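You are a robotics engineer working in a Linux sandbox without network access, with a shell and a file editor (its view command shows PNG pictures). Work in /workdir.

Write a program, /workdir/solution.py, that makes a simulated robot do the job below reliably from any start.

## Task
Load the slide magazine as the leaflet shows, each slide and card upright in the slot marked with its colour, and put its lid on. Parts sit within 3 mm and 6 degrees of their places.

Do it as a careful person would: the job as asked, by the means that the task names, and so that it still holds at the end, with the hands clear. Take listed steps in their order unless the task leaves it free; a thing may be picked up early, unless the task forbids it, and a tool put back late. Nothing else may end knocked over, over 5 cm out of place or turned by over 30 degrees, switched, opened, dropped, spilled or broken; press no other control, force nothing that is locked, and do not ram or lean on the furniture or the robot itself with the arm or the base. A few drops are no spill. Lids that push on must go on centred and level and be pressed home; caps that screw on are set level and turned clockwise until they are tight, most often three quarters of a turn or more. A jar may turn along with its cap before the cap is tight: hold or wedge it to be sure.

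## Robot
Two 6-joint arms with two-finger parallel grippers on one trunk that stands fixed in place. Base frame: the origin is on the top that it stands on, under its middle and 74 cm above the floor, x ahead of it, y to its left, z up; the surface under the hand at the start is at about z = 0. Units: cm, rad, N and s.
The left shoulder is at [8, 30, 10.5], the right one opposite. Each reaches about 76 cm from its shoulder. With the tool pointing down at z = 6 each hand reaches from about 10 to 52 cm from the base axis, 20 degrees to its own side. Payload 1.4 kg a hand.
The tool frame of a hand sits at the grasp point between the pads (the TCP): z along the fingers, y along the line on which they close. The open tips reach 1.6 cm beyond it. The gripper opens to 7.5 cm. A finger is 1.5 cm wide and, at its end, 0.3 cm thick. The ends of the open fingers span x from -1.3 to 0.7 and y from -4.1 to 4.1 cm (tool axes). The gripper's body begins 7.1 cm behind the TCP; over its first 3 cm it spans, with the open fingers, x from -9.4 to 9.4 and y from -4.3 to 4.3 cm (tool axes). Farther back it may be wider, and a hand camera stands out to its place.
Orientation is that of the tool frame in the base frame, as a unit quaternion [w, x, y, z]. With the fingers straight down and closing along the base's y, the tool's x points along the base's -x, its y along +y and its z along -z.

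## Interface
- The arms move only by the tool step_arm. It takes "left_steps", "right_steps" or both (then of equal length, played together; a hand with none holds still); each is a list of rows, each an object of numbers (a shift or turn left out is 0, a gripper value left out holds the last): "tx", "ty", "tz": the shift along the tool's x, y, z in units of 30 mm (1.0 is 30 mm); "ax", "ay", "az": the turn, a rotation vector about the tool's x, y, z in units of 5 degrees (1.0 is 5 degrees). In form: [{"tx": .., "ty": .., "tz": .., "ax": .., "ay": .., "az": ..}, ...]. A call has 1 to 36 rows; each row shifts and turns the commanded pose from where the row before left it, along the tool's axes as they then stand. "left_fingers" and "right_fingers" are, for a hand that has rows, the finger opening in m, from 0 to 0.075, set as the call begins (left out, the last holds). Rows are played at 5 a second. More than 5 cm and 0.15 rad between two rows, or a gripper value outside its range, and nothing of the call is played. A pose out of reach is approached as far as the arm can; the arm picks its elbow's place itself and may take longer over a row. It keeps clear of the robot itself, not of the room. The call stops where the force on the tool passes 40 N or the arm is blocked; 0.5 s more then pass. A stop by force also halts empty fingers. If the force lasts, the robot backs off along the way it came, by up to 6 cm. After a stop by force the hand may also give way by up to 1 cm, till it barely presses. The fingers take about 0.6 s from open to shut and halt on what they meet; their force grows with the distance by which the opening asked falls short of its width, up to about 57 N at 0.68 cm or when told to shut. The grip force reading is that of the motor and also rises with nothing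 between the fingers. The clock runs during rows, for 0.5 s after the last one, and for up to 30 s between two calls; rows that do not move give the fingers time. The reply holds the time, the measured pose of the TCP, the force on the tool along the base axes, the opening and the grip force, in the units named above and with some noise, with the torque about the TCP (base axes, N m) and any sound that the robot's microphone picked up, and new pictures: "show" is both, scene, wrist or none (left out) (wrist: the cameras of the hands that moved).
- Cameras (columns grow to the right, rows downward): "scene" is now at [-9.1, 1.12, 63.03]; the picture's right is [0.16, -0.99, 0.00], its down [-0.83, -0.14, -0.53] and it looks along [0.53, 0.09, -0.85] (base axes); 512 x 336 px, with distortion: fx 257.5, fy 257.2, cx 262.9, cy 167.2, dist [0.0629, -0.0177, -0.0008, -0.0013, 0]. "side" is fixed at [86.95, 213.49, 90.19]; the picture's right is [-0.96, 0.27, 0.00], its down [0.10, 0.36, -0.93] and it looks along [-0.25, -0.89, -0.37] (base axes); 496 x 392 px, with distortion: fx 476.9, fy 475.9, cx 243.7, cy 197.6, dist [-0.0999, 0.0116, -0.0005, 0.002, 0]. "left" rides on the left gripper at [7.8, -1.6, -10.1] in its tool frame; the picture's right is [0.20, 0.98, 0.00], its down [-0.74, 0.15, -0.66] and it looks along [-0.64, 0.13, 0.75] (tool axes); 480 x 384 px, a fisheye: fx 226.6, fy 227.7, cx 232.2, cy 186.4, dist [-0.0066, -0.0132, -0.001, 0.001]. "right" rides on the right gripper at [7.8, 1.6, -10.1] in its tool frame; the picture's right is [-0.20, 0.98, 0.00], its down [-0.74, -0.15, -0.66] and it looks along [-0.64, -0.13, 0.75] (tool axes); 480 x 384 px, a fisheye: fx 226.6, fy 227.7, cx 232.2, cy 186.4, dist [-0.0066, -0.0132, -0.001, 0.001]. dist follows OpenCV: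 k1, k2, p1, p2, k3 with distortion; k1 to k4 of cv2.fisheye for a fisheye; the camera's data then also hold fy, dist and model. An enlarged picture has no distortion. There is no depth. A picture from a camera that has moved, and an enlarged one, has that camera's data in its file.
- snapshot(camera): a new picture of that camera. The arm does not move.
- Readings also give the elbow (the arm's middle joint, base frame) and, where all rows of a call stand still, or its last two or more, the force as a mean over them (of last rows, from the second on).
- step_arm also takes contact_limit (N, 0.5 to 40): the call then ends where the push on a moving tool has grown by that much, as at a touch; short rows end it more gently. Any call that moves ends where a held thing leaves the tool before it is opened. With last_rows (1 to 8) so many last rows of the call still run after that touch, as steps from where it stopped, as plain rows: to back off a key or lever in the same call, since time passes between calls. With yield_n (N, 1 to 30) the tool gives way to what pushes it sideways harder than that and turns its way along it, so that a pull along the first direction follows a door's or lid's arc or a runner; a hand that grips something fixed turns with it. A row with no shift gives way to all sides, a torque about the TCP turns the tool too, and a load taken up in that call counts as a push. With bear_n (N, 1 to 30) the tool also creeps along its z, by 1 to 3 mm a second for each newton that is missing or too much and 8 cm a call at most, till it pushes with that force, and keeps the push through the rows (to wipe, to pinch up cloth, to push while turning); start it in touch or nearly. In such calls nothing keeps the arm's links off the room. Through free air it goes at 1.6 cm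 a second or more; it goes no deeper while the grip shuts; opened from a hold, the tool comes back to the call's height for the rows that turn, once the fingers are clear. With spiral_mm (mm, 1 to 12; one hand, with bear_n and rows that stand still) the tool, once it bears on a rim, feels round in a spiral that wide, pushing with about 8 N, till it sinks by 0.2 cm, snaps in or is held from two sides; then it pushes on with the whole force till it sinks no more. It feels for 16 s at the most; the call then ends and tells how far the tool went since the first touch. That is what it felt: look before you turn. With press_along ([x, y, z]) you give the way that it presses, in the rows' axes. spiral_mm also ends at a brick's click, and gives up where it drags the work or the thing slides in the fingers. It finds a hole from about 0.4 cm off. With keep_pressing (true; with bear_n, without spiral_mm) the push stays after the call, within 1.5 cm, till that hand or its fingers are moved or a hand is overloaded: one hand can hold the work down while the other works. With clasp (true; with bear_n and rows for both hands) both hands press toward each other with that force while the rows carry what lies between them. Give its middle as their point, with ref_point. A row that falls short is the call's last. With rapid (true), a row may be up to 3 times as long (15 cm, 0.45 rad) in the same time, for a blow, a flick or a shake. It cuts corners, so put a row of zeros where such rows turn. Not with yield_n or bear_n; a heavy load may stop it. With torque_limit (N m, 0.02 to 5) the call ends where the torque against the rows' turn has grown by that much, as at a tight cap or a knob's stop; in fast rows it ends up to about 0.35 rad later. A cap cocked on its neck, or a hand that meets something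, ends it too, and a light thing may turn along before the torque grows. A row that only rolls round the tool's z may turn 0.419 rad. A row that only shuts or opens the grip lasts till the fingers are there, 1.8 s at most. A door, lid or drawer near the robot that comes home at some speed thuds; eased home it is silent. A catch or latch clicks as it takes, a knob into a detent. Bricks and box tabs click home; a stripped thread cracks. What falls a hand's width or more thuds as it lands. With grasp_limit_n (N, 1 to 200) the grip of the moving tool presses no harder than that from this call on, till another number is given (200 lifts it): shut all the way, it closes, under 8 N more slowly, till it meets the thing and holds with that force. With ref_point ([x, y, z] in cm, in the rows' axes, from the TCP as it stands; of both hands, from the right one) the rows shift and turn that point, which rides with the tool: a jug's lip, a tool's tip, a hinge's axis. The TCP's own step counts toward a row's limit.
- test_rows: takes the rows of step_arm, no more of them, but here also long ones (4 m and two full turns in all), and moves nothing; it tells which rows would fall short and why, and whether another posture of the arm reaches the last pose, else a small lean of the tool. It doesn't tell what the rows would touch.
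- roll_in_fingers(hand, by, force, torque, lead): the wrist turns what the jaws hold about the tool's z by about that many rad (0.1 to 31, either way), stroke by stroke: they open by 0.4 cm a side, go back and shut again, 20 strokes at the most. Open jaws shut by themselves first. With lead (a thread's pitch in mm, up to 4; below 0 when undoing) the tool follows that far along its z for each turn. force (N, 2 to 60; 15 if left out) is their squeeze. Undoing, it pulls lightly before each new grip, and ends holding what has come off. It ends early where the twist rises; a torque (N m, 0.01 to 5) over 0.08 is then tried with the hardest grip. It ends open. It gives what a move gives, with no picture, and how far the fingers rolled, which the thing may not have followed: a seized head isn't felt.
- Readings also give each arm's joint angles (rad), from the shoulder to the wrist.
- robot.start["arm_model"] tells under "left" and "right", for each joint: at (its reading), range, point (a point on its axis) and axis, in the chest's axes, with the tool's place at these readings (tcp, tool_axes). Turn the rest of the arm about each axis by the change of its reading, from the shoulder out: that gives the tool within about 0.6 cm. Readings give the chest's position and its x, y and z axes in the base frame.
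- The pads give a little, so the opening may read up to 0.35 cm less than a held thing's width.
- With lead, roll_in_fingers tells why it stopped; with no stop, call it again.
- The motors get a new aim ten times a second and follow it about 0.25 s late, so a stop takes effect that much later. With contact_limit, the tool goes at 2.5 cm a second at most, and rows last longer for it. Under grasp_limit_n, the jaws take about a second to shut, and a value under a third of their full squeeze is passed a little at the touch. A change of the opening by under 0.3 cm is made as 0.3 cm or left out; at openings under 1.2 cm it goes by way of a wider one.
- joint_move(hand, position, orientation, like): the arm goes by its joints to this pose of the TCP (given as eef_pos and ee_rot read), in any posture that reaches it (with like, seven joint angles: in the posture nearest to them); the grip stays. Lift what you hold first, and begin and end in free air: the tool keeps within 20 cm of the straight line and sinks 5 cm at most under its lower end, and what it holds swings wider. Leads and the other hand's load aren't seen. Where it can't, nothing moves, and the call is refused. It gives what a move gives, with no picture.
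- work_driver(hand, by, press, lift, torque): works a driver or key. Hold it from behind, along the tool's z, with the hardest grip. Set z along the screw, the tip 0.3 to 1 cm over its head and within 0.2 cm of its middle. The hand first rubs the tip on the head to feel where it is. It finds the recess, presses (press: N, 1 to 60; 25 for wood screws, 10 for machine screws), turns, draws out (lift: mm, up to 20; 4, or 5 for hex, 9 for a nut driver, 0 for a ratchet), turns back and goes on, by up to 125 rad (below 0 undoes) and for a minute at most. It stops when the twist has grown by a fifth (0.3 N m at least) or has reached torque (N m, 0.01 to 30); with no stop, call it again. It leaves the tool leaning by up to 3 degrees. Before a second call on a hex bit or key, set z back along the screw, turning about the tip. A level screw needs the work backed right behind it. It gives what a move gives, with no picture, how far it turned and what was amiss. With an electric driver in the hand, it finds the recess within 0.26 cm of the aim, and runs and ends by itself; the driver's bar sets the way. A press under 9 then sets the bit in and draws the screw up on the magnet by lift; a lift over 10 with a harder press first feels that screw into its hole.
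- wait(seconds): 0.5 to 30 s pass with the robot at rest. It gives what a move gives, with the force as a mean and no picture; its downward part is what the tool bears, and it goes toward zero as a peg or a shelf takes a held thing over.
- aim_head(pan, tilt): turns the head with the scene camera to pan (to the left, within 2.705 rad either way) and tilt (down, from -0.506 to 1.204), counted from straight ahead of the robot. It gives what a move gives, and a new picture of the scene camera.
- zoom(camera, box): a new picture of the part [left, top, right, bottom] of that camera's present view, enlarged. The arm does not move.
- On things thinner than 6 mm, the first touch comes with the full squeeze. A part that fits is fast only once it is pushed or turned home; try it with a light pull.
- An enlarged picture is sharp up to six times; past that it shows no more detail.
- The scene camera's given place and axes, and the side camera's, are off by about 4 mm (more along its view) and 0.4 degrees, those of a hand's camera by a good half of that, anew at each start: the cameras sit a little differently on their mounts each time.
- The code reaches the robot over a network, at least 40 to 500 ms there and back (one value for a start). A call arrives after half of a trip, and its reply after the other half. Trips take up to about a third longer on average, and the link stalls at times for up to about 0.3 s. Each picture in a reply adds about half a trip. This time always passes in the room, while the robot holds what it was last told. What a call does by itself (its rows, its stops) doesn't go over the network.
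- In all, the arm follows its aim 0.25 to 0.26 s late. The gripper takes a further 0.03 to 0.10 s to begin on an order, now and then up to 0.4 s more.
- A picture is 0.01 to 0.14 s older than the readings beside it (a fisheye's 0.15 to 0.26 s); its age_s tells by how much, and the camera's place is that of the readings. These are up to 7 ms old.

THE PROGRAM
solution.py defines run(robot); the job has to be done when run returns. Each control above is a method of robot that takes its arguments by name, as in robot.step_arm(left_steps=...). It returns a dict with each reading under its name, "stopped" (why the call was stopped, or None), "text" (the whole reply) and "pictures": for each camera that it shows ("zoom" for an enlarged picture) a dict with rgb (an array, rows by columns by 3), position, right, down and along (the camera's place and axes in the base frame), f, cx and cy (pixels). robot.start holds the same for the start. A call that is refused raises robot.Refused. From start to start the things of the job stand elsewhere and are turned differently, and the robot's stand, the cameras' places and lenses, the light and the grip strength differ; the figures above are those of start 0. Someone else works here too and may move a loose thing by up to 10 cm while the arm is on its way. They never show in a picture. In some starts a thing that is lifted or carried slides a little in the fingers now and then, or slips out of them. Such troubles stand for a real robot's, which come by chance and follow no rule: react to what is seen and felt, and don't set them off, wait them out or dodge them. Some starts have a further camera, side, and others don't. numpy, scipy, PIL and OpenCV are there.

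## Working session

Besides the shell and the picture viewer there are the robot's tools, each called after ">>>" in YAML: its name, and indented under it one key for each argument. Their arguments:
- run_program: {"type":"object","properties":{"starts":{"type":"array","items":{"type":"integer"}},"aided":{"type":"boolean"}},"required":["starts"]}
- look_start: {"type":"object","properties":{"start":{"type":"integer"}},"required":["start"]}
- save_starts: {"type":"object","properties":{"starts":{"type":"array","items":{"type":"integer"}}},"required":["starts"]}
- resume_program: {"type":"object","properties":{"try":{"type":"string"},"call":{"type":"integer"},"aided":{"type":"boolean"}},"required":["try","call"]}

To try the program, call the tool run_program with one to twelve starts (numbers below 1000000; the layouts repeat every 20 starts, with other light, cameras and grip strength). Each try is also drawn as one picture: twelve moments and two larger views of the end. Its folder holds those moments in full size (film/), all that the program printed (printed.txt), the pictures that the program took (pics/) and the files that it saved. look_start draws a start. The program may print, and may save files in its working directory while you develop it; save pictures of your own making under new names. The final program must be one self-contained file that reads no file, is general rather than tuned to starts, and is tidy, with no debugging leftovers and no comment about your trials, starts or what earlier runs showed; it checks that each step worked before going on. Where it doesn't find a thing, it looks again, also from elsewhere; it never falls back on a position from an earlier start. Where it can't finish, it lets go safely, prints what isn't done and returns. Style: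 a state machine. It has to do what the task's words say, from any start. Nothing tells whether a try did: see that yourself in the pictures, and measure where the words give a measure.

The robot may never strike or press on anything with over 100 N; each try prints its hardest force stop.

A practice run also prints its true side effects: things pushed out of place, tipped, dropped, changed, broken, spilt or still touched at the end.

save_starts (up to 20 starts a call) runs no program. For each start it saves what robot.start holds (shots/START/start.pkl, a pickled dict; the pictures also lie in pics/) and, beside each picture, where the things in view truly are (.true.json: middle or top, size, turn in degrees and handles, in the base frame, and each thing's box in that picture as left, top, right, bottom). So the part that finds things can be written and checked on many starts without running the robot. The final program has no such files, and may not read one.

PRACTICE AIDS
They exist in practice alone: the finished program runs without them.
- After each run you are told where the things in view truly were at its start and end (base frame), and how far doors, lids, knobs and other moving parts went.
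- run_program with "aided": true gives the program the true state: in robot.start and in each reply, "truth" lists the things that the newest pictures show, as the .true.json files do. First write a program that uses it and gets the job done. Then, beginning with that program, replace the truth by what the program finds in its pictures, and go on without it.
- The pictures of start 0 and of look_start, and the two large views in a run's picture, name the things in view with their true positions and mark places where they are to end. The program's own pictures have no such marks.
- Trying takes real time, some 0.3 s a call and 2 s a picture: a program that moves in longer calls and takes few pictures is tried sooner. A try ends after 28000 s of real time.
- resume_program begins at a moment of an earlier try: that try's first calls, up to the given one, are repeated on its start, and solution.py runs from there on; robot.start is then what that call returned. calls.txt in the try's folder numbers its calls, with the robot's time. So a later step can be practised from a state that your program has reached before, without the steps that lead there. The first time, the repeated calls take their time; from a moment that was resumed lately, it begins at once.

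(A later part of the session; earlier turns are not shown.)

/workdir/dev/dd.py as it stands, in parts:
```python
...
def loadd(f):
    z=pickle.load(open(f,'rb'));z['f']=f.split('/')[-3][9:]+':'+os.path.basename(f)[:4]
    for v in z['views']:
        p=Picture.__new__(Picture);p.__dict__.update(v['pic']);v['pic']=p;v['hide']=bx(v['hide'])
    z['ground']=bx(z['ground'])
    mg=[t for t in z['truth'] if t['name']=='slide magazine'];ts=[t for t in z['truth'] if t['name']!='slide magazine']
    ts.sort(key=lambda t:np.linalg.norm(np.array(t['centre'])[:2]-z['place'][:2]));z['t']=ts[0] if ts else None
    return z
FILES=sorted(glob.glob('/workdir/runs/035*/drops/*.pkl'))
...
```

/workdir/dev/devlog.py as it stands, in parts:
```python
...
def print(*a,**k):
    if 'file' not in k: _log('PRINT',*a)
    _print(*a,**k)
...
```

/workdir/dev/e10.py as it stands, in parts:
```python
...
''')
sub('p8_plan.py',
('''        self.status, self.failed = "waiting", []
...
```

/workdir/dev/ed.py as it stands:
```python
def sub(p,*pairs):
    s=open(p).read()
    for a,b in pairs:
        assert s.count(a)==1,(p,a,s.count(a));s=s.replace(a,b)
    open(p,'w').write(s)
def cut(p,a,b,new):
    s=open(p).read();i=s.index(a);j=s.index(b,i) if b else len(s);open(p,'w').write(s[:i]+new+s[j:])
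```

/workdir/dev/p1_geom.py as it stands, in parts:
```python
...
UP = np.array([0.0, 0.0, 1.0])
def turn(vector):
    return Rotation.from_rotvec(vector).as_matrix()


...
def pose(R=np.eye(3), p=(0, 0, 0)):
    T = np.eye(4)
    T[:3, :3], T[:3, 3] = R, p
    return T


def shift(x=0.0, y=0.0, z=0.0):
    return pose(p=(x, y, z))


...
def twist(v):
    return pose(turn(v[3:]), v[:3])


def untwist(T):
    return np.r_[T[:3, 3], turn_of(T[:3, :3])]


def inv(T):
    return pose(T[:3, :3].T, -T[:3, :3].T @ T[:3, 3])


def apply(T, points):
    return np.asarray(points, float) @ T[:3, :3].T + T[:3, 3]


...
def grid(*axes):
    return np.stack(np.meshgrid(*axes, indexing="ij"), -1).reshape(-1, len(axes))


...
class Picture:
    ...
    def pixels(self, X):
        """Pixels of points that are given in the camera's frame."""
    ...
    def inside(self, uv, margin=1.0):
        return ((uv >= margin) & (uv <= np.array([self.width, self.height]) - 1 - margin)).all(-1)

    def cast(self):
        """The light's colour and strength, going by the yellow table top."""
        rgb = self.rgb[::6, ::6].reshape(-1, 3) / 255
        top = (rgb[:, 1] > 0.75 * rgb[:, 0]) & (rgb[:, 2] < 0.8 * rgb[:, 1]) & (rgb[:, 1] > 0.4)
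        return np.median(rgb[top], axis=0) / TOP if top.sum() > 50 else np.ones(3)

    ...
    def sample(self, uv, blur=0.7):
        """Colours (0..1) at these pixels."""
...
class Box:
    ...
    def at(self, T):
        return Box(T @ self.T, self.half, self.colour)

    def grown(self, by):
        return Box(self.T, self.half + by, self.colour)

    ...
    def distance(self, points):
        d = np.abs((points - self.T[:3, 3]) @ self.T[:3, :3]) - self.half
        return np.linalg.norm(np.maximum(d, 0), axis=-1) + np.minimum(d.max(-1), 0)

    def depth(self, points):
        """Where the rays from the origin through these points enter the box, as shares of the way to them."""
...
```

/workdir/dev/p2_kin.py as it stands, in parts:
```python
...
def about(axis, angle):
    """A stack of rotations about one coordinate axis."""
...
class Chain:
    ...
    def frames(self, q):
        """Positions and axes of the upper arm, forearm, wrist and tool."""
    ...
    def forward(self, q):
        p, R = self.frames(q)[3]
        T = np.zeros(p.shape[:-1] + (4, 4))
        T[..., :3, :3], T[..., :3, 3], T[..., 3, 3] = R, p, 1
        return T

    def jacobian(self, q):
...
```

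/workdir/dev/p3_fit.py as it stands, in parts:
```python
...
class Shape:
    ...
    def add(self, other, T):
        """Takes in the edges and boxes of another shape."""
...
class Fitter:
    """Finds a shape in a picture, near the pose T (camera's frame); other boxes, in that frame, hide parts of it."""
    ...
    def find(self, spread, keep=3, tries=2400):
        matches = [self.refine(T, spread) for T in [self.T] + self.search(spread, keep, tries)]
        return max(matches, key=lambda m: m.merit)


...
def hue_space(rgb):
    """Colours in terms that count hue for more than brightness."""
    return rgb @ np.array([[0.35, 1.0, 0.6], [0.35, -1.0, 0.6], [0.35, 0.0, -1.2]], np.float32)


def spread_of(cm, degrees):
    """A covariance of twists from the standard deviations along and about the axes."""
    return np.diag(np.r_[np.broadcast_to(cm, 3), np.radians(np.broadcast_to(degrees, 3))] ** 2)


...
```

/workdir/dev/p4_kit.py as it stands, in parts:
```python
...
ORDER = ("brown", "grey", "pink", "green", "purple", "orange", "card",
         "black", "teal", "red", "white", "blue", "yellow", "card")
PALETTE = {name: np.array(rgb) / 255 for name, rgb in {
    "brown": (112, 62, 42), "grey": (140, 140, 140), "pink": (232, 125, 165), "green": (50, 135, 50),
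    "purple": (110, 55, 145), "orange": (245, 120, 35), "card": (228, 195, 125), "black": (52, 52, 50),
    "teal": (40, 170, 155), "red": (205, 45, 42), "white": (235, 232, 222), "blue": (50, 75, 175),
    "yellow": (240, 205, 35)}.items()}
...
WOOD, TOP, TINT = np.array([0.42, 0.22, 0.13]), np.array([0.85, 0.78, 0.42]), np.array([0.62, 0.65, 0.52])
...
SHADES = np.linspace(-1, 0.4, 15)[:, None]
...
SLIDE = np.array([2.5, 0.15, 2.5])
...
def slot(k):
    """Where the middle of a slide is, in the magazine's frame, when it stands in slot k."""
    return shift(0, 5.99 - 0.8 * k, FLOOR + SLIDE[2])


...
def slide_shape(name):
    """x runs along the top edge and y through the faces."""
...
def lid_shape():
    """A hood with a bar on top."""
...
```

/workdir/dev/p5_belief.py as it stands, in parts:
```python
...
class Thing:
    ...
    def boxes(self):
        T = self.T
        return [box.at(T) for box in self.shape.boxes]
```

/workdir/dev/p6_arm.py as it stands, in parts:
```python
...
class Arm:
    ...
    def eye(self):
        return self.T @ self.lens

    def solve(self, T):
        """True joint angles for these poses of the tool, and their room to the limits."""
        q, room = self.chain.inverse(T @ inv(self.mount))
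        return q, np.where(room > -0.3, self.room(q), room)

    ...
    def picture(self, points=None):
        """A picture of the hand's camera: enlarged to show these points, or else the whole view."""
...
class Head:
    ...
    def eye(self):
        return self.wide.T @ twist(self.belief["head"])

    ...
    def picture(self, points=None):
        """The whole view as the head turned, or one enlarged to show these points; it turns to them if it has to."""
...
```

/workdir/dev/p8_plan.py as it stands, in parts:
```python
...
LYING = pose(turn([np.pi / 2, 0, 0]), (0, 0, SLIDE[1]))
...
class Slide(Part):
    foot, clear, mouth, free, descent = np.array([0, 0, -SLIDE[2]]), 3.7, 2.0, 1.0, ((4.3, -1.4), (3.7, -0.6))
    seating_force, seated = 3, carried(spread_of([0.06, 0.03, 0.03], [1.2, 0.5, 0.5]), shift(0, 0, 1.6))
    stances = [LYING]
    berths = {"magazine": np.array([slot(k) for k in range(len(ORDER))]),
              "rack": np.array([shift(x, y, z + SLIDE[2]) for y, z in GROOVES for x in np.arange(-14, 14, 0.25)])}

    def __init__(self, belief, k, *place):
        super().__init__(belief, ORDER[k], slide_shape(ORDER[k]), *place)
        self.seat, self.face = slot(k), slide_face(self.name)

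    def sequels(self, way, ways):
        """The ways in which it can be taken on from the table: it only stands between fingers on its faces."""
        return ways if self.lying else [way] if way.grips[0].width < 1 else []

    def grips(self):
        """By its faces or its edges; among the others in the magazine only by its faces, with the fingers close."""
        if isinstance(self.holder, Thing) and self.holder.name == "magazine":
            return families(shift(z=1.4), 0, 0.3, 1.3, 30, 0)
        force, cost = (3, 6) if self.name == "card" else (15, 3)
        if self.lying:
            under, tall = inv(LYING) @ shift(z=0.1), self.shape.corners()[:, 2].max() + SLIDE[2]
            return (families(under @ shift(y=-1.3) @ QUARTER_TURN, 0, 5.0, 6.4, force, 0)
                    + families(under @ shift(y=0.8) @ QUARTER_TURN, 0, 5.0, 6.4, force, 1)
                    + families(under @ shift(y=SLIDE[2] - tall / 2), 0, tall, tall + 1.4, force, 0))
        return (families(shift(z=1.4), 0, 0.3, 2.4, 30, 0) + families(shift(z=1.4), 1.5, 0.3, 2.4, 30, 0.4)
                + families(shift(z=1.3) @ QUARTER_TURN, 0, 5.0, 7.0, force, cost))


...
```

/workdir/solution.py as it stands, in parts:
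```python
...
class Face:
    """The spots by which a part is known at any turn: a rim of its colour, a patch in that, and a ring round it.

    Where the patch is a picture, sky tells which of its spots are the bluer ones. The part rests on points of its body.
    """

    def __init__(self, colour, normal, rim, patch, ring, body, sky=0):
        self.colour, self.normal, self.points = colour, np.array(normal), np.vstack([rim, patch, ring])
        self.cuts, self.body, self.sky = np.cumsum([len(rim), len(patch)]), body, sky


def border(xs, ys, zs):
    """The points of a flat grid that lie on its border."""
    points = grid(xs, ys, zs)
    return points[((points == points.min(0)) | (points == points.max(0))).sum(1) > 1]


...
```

View /workdir/v/a.png

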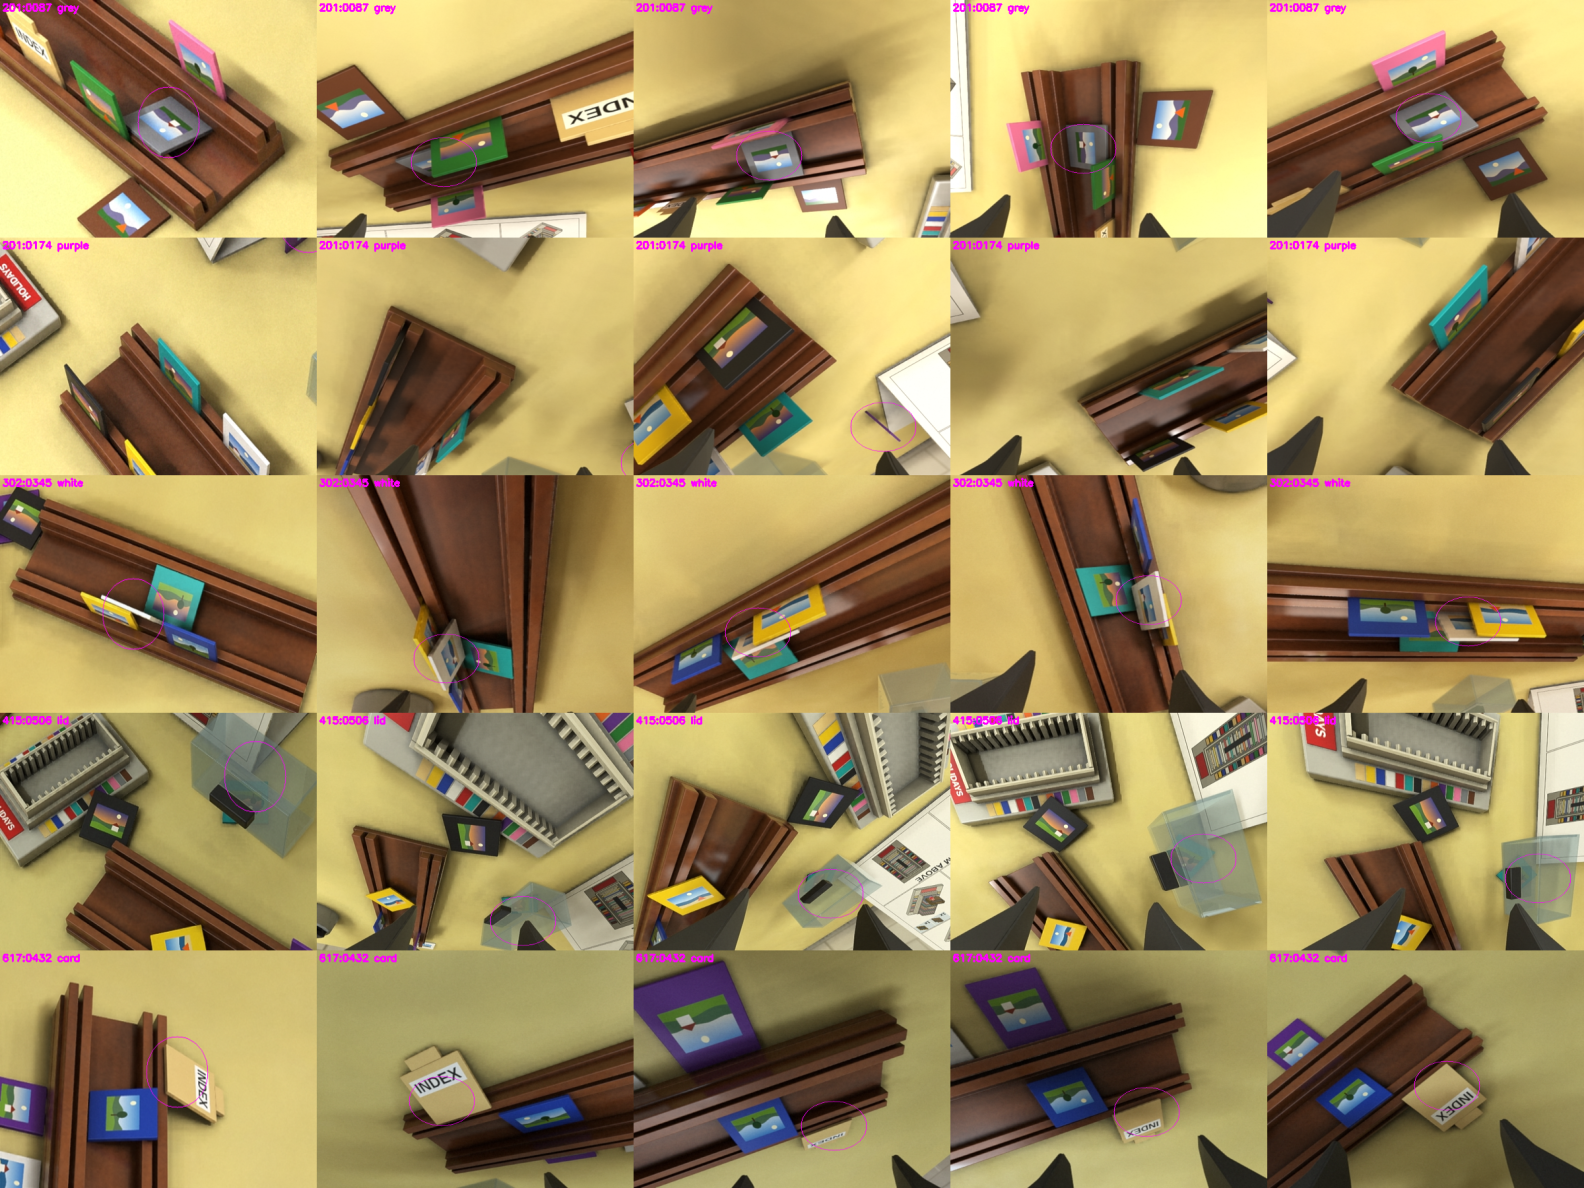

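```bash
cd /workdir/dev; python3 - <<'E'
from ed import *
sub('p1_geom.py',('''    T = np.eye(4)
    T[:3, :3], T[:3, 3] = R, p
    return T
''','''    """A pose, or a stack of them for a stack of rotations."""
    T = np.zeros(R.shape[:-2] + (4, 4))
    T[..., :3, :3], T[..., :3, 3], T[..., 3, 3] = R, p, 1
    return T
'''),("return pose(turn(v[3:]), v[:3])","return pose(turn(v[..., 3:]), v[..., :3])"))
sub('p2_kin.py',('''        p, R = self.frames(q)[3]
        T = np.zeros(p.shape[:-1] + (4, 4))
        T[..., :3, :3], T[..., :3, 3], T[..., 3, 3] = R, p, 1
        return T
''','''        p, R = self.frames(q)[3]
        return pose(R, p)
'''))
E
grep -n "twist(" p[0-9]*.py | grep -v untwist | cut -c1-140
cat > p4b_fallen.py <<'E'

# ---------------------------------------------------------------- looking for a part that has fallen

FIVE = np.linspace(-1, 1, 5)
ON_EACH_EDGE = pose(about(1, np.arange(4) * np.pi / 2))


class Face:
    """The spots by which a part is known at any turn: a rim of its colour, a patch in that, and a ring round it.

    Its outline is the same after each of the turns; in a picture, sky is above 0 for the bluer spots of the patch.
    """

    def __init__(self, colour, normal, rim, patch, ring, turns=np.eye(4)[None], sky=0):
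        self.colour, self.normal, self.points = colour, np.array(normal), np.vstack([rim, patch, ring])
        self.cuts, self.turns, self.sky = np.cumsum([len(rim), len(patch)]), turns, sky


def border(xs, ys, zs):
    """The points of a flat grid that lie on its border."""
    points = grid(xs, ys, zs)
    return points[((points == points.min(0)) | (points == points.max(0))).sum(1) > 1]


def slide_face(name):
    ring = border(2.9 * FIVE, [0], 2.9 * FIVE)
    if name == "card":
        rim = np.vstack([grid(2.2 * FIVE, [0], [-2.2, -1.2, 0, 2.1]), grid([-0.9, 0, 0.9], [0], [3.05])])
        label = grid(1.8 * FIVE, [0], [0.6, 1.05, 1.5])
        return Face(PALETTE[name], (0, 1, 0), rim, label, ring[ring[:, 2] < 2], ON_EACH_EDGE)
    rim = np.vstack([border(2.15 * FIVE, [0], 2.15 * FIVE), grid(1.5 * FIVE, [0], [-1.55, 1.55])])
    patch = grid(1.45 * FIVE, [0], [-1, 0, 1])
    return Face(PALETTE[name], (0, 1, 0), rim, patch, ring, ON_EACH_EDGE, patch[:, 2])


def lid_face():
    rim = np.vstack([border(2.8 * FIVE, 5.8 * FIVE, [5.6]), grid([-1, 0, 1], [-4.3, 4.3], [5.6])])
    return Face(TINT, UP, rim, grid([-0.3, 0.3], 2.1 * FIVE, [7.18]), border(3.9 * FIVE, 7 * FIVE, [5.6]))


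class Ground:
    """The table and the boxes on it, round a place, as a shape rests on them."""

    def __init__(self, place, boxes, shape):
        self.origin, steps = shift(*place[:2]), np.arange(-120, 121) / 4
        self.boxes = [box for box in boxes if box.distance(place) < 25]
        above, rays = inv(self.origin @ shift(z=1000)), grid(steps, steps, [-1000])
        depths = [box.at(above).grown(0.03).depth(rays) for box in self.boxes] + [np.ones(len(rays))]
        self.heights = 1000 * (1 - np.min(depths, axis=0)).reshape(len(steps), -1)
        body = shape.boxes[0]
        self.points = apply(body.T, grid(*[np.linspace(-h, h, 5) if h > 0.5 else [0] for h in body.half]))

    def landed(self, poses):
        return self.points @ np.swapaxes(poses[:, :3, :3], 1, 2) + poses[:, None, :3, 3]

    def rest(self, poses):
        """These poses, which are counted from the place, each let down till the shape touches."""
        x, y, z = np.moveaxis(self.landed(poses), -1, 0)
        i, j = np.clip(4 * np.array([x, y]) + 120.5, 0, 240).astype(int)
        poses[:, 2, 3] += (self.heights[i, j] - z).max(1) + 0.1
        return self.origin @ poses

    def gaps(self, poses):
        """How far the shape is from touching at these poses, which lie close together."""
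        points = self.landed(poses)
        near = [box for box in self.boxes if box.distance(points[0]).min() < 3]
        return np.min([points[..., 2]] + [box.distance(points) for box in near], axis=(0, 2)) - 0.1


class View:
    """A picture that was taken from the pose eye; boxes in the camera's frame hide parts of it."""

    def __init__(self, picture, eye, hiding):
        self.picture, self.eye, self.hiding, self.cast = picture, eye, hiding, picture.cast()
        rays = picture.rays(grid(np.arange(0, picture.width, 3), np.arange(0, picture.height, 3)))
        rays /= np.linalg.norm(rays, axis=1, keepdims=True)
        self.ranges = np.min([box.depth(rays) for box in hiding], axis=0).reshape((picture.width + 2) // 3, -1)

    def likeness(self, face, poses):
        """For each pose, how much the picture looks like the face there, and how much of that it shows; up to 1."""
        T = (inv(self.eye) @ poses).astype(np.float32)
        X = face.points.astype(np.float32) @ np.swapaxes(T[:, :3, :3], 1, 2) + T[:, None, :3, 3]
        uv = self.picture.pixels(X)
        i, j = np.moveaxis(np.clip(uv / 3 + 0.5, 0, np.subtract(self.ranges.shape, 1)).astype(int), -1, 0)
        shown = self.picture.inside(uv) & (np.linalg.norm(X, axis=-1) < self.ranges[i, j] + 0.5)
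        got, on_rim = hue_space(self.picture.sample(uv, 1.0)), np.arange(len(face.points)) < face.cuts[0]
        fitting = shown + 1e-6
        for _ in range(2):
            middle = (fitting * on_rim)[:, None] @ got / (fitting @ on_rim)[:, None, None]
            unlike = ((got - middle) ** 2).sum(-1) / (0.1 * np.linalg.norm(middle, axis=-1) + 0.05) ** 2
            fitting = shown * np.where(on_rim, 1, unlike ** 2) / (1 + unlike ** 2) + 1e-6
        sums, counts = (np.add.reduceat(values, [0, *face.cuts], axis=1) for values in (fitting, 1.0 * shown))
        rim, patch, ring = ((sums + 0.3) / (counts + 1)).T
        shades = hue_space(np.minimum(np.exp(SHADES) * self.cast * face.colour, 1))
        misfit = (np.linalg.norm(middle - shades, axis=-1) + 0.15 * np.abs(SHADES[:, 0] + 0.1)).min(1)
        upright = 0.85 - 0.15 * np.tanh(((got - middle)[..., 2] * shown)[:, slice(*face.cuts)] @ np.resize(face.sky, np.diff(face.cuts)))
        facing = np.abs((T[:, :3, :3] @ face.normal * T[:, :3, 3]).sum(1)) / np.linalg.norm(T[:, :3, 3], axis=1)
        return (rim ** 2 * patch * (0.5 + 0.5 * ring) * upright / (1 + (misfit / 0.25) ** 2),
                np.clip(2 * facing - 0.3, 0, 1) * shown.mean(1) ** 2)


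class Scanner:
    """Looks for a shape with a face in several views at once."""

    def __init__(self, shape, face, views, ground):
        self.shape, self.face, self.views, self.ground = shape, face, views, ground
        self.random = np.random.default_rng(0)

    def likeness(self, poses):
        values, weights = np.transpose([view.likeness(self.face, poses) for view in self.views], (1, 0, 2))
        return (values * weights).sum(0) / (weights.sum(0) + 0.3)

    def scatter(self, stance, radius, count=40000):
        """Poses in which it might rest within a radius, in a stance or tilted from that."""
        x, y, yaw, *tilts = self.random.normal(size=(5, count)) * np.c_[[radius / 2, radius / 2, 9, 0.3, 0.3]]
        R = turn(np.c_[(*tilts, 0 * x)] * (np.arange(count) % 2)[:, None]) @ about(2, yaw)
        return self.ground.rest(pose(R, np.c_[x, y, 0 * x]) @ stance @ self.random.choice(self.face.turns, count))

    def leads(self, poses, keep):
        """The likeliest few of these poses, each drawn toward what the views show, with its likeness."""
        scores = np.concatenate([self.likeness(some) for some in np.array_split(poses, 1 + len(poses) // 4000)])
        for _ in range(keep):
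            T = poses[scores.argmax()]
            scores[np.linalg.norm(poses[:, :3, 3] - T[:3, 3], axis=1) < 1.2] = -1
            for size in (1, 1, 0.7, 0.7, 0.5, 0.35, 0.25):
                steps = size * self.random.normal(size=(200, 6)) * [0.4, 0.4, 0.4, 0.13, 0.13, 0.13]
                near = T @ np.vstack([self.face.turns, twist(steps)])
                values = self.likeness(near) / (1 + (self.ground.gaps(near) / 1.2) ** 2)
                T = near[values.argmax()]
            yield values.max(), T

    def confirm(self, T):
        """How surely the shape is at about the pose T, going by its edges, and where just it is."""
        information, pull, scores = np.linalg.inv(spread_of(0.5, 8)), np.zeros(6), np.array([0, 0.3])
        for view in self.views:
            weight = view.likeness(self.face, T[None])[1][0]
            match = Fitter(view.picture, self.shape, inv(view.eye) @ T, view.hiding).find(spread_of(0.25, 3), 1, 600)
            scores += weight * np.array([match.score, 1])
            if match.score > 0.45:
                told = np.linalg.solve(np.eye(6) + match.information @ spread_of(0.2, 1.5), match.information)
                information, pull = information + told, pull + told @ untwist(inv(T) @ view.eye @ match.T)
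        return scores[0] / scores[1], T @ twist(np.linalg.solve(information, pull))
E
cat > ev.py <<'E'
"""ev.py k n [filter]: scan the collected drops"""
from dd import *
LY=pose(turn([np.pi/2,0,0]))
def scan(z,nv=4):
    name=z['name'];lid=name=='lid';shape=lid_shape() if lid else slide_shape(name);face=lid_face() if lid else slide_face(name)
    views=[View(v['pic'],v['eye'],v['hide']) for v in z['views'][:nv]]
    S=Scanner(shape,face,views,Ground(z['place'],z['ground'],shape));leads=[]
    for st in (Lid if lid else Slide).stances: leads+=[(*l,'s') for l in S.leads(S.scatter(st,11),5)]
    if not lid:
        P=np.vstack([T@Slide.berths[n] for n,T in z['holders'] if n in Slide.berths]);leads+=[(*l,'b') for l in S.leads(P[np.linalg.norm(P[:,:3,3]-z['place'],axis=1)<20] if (np.linalg.norm(P[:,:3,3]-z['place'],axis=1)<20).any() else P,2)]
    leads.sort(key=lambda l:-l[0]);out=[]
    for v,T,k in leads[:3]:
        s,F=S.confirm(T);out.append((v*s,v,s,F,k,T))
    return S,sorted(out,key=lambda o:-o[0])
def centre(z,T): return apply(T,[0,0,{'lid':3.6,'card':.45}.get(z['name'],0)])
if __name__=='__main__':
    k,n=int(sys.argv[1]),int(sys.argv[2]);res={}
    for f in FILES[k::n]:
        z=loadd(f)
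        if len(sys.argv)>3 and not any(a in z['f']+z['name'] for a in sys.argv[3:]): continue
        t0=time.time();S,out=scan(z);t=z['t'];u,v,s,T,kind,T0=out[0];e=centre(z,T)-t['centre'];tilt=np.degrees(np.arccos(T[2,2]))
        far=np.linalg.norm(np.array(t['centre'])[:2]-z['place'][:2]);ok=np.linalg.norm(e)<2.2
        print(f"{z['f']} {z['name']:6s} far {far:2.0f} {'ok ' if ok else 'BAD'} {u:.2f} ({v:.2f} {s:.2f} {kind}) e={np.linalg.norm(e[:2]):.1f} {e[2]:.1f} tilt {tilt:.0f}/{t['tilt']} {time.time()-t0:.0f}s",flush=True)
        pickle.dump(out,open(f"/tmp/ev_{z['f']}.pkl",'wb'))
E
python3 - <<'E'
from ed import *
sub('p8_plan.py',("    stances = [LYING]\n","    stances = [LYING, np.eye(4)]\n"),
('''    berths = {"magazine": np.array([slot(k) for k in range(len(ORDER))]),
              "rack": np.array([shift(x, y, z + SLIDE[2]) for y, z in GROOVES for x in np.arange(-14, 14, 0.25)])}
''','''    berths = {"magazine": np.vstack([slot(k) @ ON_EACH_EDGE for k in range(len(ORDER))]),
              "rack": np.vstack([shift(x, y, z + SLIDE[2]) @ ON_EACH_EDGE
                                 for y, z in GROOVES for x in np.arange(-15, 15, 0.3)])}
'''))
E
export OMP_NUM_THREADS=1; (python3 ev.py 0 2 > /tmp/ev0.txt 2>&1 & timeout 560 python3 ev.py 1 2 > /tmp/ev1.txt 2>&1; sleep 1); sort /tmp/ev[01].txt | head -90
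```

```text
p1_geom.py:30:def twist(v):
p3_fit.py:116:        return uv, np.stack([self.picture.pixels(apply(T @ twist(s), points)) - uv for s in steps], -1) * 1e3
p3_fit.py:187:            found.append((values.max(), self.T @ twist(root @ best)))
p3_fit.py:220:            T = T @ twist(step)
p5_belief.py:64:        return self.base @ twist(self.belief[self])
p6_arm.py:66:        return self.chain.camera @ twist(self.belief[self.keys[0]][6:12]) @ inv(self.lens)
p6_arm.py:71:        return twist(self.belief[self.keys[2]]) @ self.chain.camera
p6_arm.py:269:        return self.wide.T @ twist(self.belief["head"])
p9_job.py:145:        part.put(PADS @ twist(off) @ inv(grip.T @ PADS), grip.spread([0.1, 0.01, 0.08], [0.3, 0.8, 0.3]), arm)
201:0056 brown  far  2 ok  0.34 (0.42 0.81 s) e=0.2 0.0 tilt 91/90 7s
201:0087 grey   far  0 ok  0.29 (0.37 0.78 s) e=0.4 0.1 tilt 74/74 7s
201:0118 pink   far  1 BAD 0.22 (0.26 0.82 s) e=6.6 -4.2 tilt 91/0 7s
201:0145 green  far  8 ok  0.10 (0.23 0.45 s) e=0.3 0.4 tilt 93/90 6s
201:0174 purple far 18 BAD 0.11 (0.18 0.59 b) e=26.5 0.6 tilt 1/90 6s
201:0205 orange far  3 ok  0.50 (0.63 0.80 s) e=0.5 -0.0 tilt 108/108 7s
201:0235 card   far  4 ok  0.23 (0.33 0.70 s) e=0.3 -0.1 tilt 90/90 6s
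201:0263 black  far 19 BAD 0.06 (0.11 0.59 b) e=20.3 4.2 tilt 2/90 6s
201:0291 teal   far 20 BAD 0.06 (0.16 0.38 s) e=3.1 1.5 tilt 118/21 6s
201:0321 red    far  3 ok  0.31 (0.39 0.79 s) e=0.7 0.0 tilt 90/90 6s
201:0349 white  far  7 ok  0.45 (0.58 0.78 s) e=0.4 0.1 tilt 92/92 6s
201:0377 blue   far  7 ok  0.19 (0.26 0.74 s) e=0.4 -0.0 tilt 90/90 6s
201:0405 yellow far 16 ok  0.19 (0.40 0.48 s) e=0.6 0.2 tilt 85/90 6s
201:0434 card   far  1 ok  0.23 (0.33 0.68 s) e=0.6 -0.0 tilt 2/0 6s
201:0460 lid    far  6 ok  0.36 (0.54 0.66 s) e=0.2 0.3 tilt 1/0 6s
201:0494 lid    far  6 ok  0.18 (0.28 0.62 s) e=0.3 0.2 tilt 91/90 7s
302:0063 brown  far 11 ok  0.55 (0.66 0.83 s) e=0.3 -0.1 tilt 90/90 7s
302:0092 grey   far 11 ok  0.48 (0.60 0.79 s) e=0.4 -0.2 tilt 89/90 7s
302:0119 pink   far  6 ok  0.39 (0.47 0.82 s) e=0.3 -0.0 tilt 91/90 7s
302:0142 green  far  3 BAD 0.02 (0.07 0.27 s) e=17.2 3.2 tilt 116/76 2s
302:0172 purple far  9 ok  0.47 (0.57 0.84 s) e=0.3 -0.1 tilt 90/90 7s
302:0201 orange far  6 ok  0.34 (0.41 0.82 s) e=0.8 0.1 tilt 89/89 6s
302:0230 card   far  7 ok  0.16 (0.32 0.51 s) e=0.2 0.1 tilt 89/90 6s
302:0258 black  far  6 ok  0.53 (0.73 0.72 s) e=0.5 0.1 tilt 91/90 7s
302:0287 teal   far 11 BAD 0.15 (0.22 0.67 s) e=18.5 -1.7 tilt 88/119 7s
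302:0317 red    far  8 ok  0.57 (0.73 0.78 s) e=0.7 -0.2 tilt 90/90 7s
302:0345 white  far  4 BAD 0.11 (0.22 0.51 s) e=16.9 -3.3 tilt 97/18 6s
302:0374 blue   far  3 ok  0.36 (0.47 0.77 s) e=0.5 -0.1 tilt 61/62 7s
302:0412 yellow far  1 ok  0.23 (0.32 0.71 b) e=0.4 -0.1 tilt 2/0 7s
302:0439 card   far  6 ok  0.18 (0.34 0.51 s) e=1.4 1.0 tilt 81/90 6s
302:0467 lid    far  1 ok  0.30 (0.42 0.72 s) e=0.3 -0.2 tilt 1/0 7s
302:0503 lid    far  8 ok  0.27 (0.40 0.66 s) e=0.1 -0.1 tilt 1/0 7s
302:0538 lid    far  4 ok  0.29 (0.41 0.72 s) e=0.3 -0.2 tilt 1/0 6s
302:0574 lid    far  0 ok  0.31 (0.44 0.71 s) e=0.4 -0.2 tilt 1/0 7s
302:0607 lid    far  4 ok  0.23 (0.34 0.68 s) e=0.2 -0.1 tilt 90/90 6s
415:0055 brown  far  4 ok  0.28 (0.43 0.66 s) e=1.3 0.0 tilt 74/74 7s
415:0086 grey   far  5 ok  0.24 (0.33 0.73 s) e=1.5 -0.1 tilt 89/90 6s
415:0113 pink   far  8 ok  0.21 (0.31 0.67 b) e=1.5 -0.0 tilt 0/0 7s
415:0144 green  far  6 ok  0.36 (0.49 0.74 s) e=1.6 0.0 tilt 74/74 7s
415:0173 purple far  1 ok  0.09 (0.24 0.37 b) e=1.3 -0.4 tilt 0/0 6s
415:0202 orange far 10 ok  0.53 (0.69 0.76 s) e=1.7 0.0 tilt 89/90 6s
415:0234 card   far  1 BAD 0.07 (0.27 0.25 s) e=3.4 -2.0 tilt 104/0 6s
415:0262 black  far  6 ok  0.60 (0.77 0.78 s) e=1.6 0.1 tilt 77/77 6s
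415:0290 teal   far 14 ok  0.50 (0.63 0.79 s) e=1.5 0.2 tilt 89/90 6s
415:0321 red    far  5 BAD 0.21 (0.30 0.72 s) e=6.8 -0.4 tilt 90/90 6s
415:0350 white  far 17 BAD 0.02 (0.14 0.17 s) e=21.4 4.2 tilt 82/107 5s
415:0382 blue   far  1 ok  0.07 (0.19 0.34 b) e=1.2 0.2 tilt 3/0 7s
415:0410 yellow far  3 ok  0.60 (0.72 0.83 s) e=1.5 0.2 tilt 90/90 7s
415:0441 card   far  0 ok  0.31 (0.43 0.71 s) e=1.7 0.1 tilt 71/73 6s
415:0471 lid    far  7 ok  0.28 (0.44 0.64 s) e=1.5 -0.0 tilt 7/9 7s
415:0506 lid    far 11 ok  0.23 (0.36 0.66 s) e=1.4 0.2 tilt 91/90 7s
415:0541 lid    far 17 BAD 0.09 (0.26 0.34 s) e=14.1 0.6 tilt 83/124 7s
617:0055 brown  far  2 ok  0.66 (0.78 0.85 s) e=1.1 -0.0 tilt 90/90 7s
617:0083 grey   far 18 BAD 0.26 (0.31 0.84 s) e=11.7 -1.1 tilt 90/65 8s
617:0113 pink   far  3 ok  0.45 (0.55 0.82 s) e=1.2 -0.0 tilt 90/90 7s
617:0137 green  far  4 ok  0.65 (0.78 0.83 s) e=1.1 -0.0 tilt 91/91 7s
617:0167 purple far  3 ok  0.48 (0.64 0.75 s) e=1.5 -0.0 tilt 65/66 7s
617:0197 orange far 15 BAD 0.15 (0.28 0.54 s) e=28.9 -0.1 tilt 88/90 6s
617:0224 card   far  3 BAD 0.10 (0.26 0.39 s) e=6.5 -3.2 tilt 79/4 7s
617:0255 black  far 13 BAD 0.37 (0.44 0.83 s) e=19.3 -0.1 tilt 90/90 6s
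617:0283 teal   far 16 BAD 0.15 (0.22 0.70 s) e=20.5 -0.0 tilt 92/90 7s
617:0312 red    far  6 ok  0.56 (0.73 0.76 s) e=1.2 0.0 tilt 87/86 7s
617:0343 white  far  2 ok  0.35 (0.42 0.82 s) e=1.6 -0.1 tilt 90/90 7s
617:0371 blue   far  2 ok  0.45 (0.57 0.79 s) e=1.7 0.1 tilt 69/70 7s
617:0403 yellow far  4 ok  0.51 (0.60 0.85 s) e=1.4 -0.1 tilt 90/90 6s
617:0432 card   far  3 ok  0.31 (0.43 0.72 s) e=1.7 0.0 tilt 111/111 6s
617:0456 lid    far  1 ok  0.36 (0.54 0.67 s) e=1.8 -0.1 tilt 0/0 6s
617:0490 lid    far  0 ok  0.35 (0.56 0.64 s) e=1.7 -0.0 tilt 0/0 6s
617:0524 lid    far  9 BAD 0.11 (0.26 0.44 s) e=12.7 1.4 tilt 112/90 6s
713:0056 brown  far  5 ok  0.63 (0.74 0.85 s) e=0.9 -0.0 tilt 90/90 7s
713:0087 grey   far  4 ok  0.07 (0.22 0.32 s) e=0.7 0.6 tilt 6/64 6s
713:0118 pink   far  8 ok  0.51 (0.62 0.83 s) e=0.8 -0.1 tilt 94/95 7s
713:0147 green  far  2 ok  0.31 (0.41 0.74 s) e=0.6 0.1 tilt 73/74 7s
713:0175 purple far  9 BAD 0.56 (0.65 0.86 s) e=2.5 -0.0 tilt 90/90 7s
713:0209 orange far  3 ok  0.64 (0.77 0.83 s) e=1.1 0.0 tilt 90/90 6s
713:0238 card   far  4 ok  0.31 (0.45 0.68 s) e=2.2 0.1 tilt 93/90 6s
713:0268 black  far 12 ok  0.57 (0.73 0.78 s) e=0.8 -0.1 tilt 100/99 6s
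713:0298 teal   far 10 ok  0.46 (0.56 0.82 s) e=1.4 -0.1 tilt 99/98 6s
713:0326 red    far  3 ok  0.42 (0.49 0.85 s) e=1.2 -0.1 tilt 89/90 6s
713:0354 white  far  5 ok  0.49 (0.58 0.85 s) e=1.0 -0.0 tilt 98/99 7s
713:0383 blue   far  2 ok  0.56 (0.68 0.82 s) e=1.9 0.0 tilt 71/71 7s
713:0412 yellow far  7 ok  0.55 (0.67 0.82 s) e=1.4 -0.1 tilt 91/90 7s
713:0440 card   far  4 ok  0.43 (0.57 0.75 s) e=0.9 0.0 tilt 80/79 6s
713:0468 lid    far  8 BAD 0.14 (0.28 0.51 s) e=2.5 0.2 tilt 87/90 7s
```

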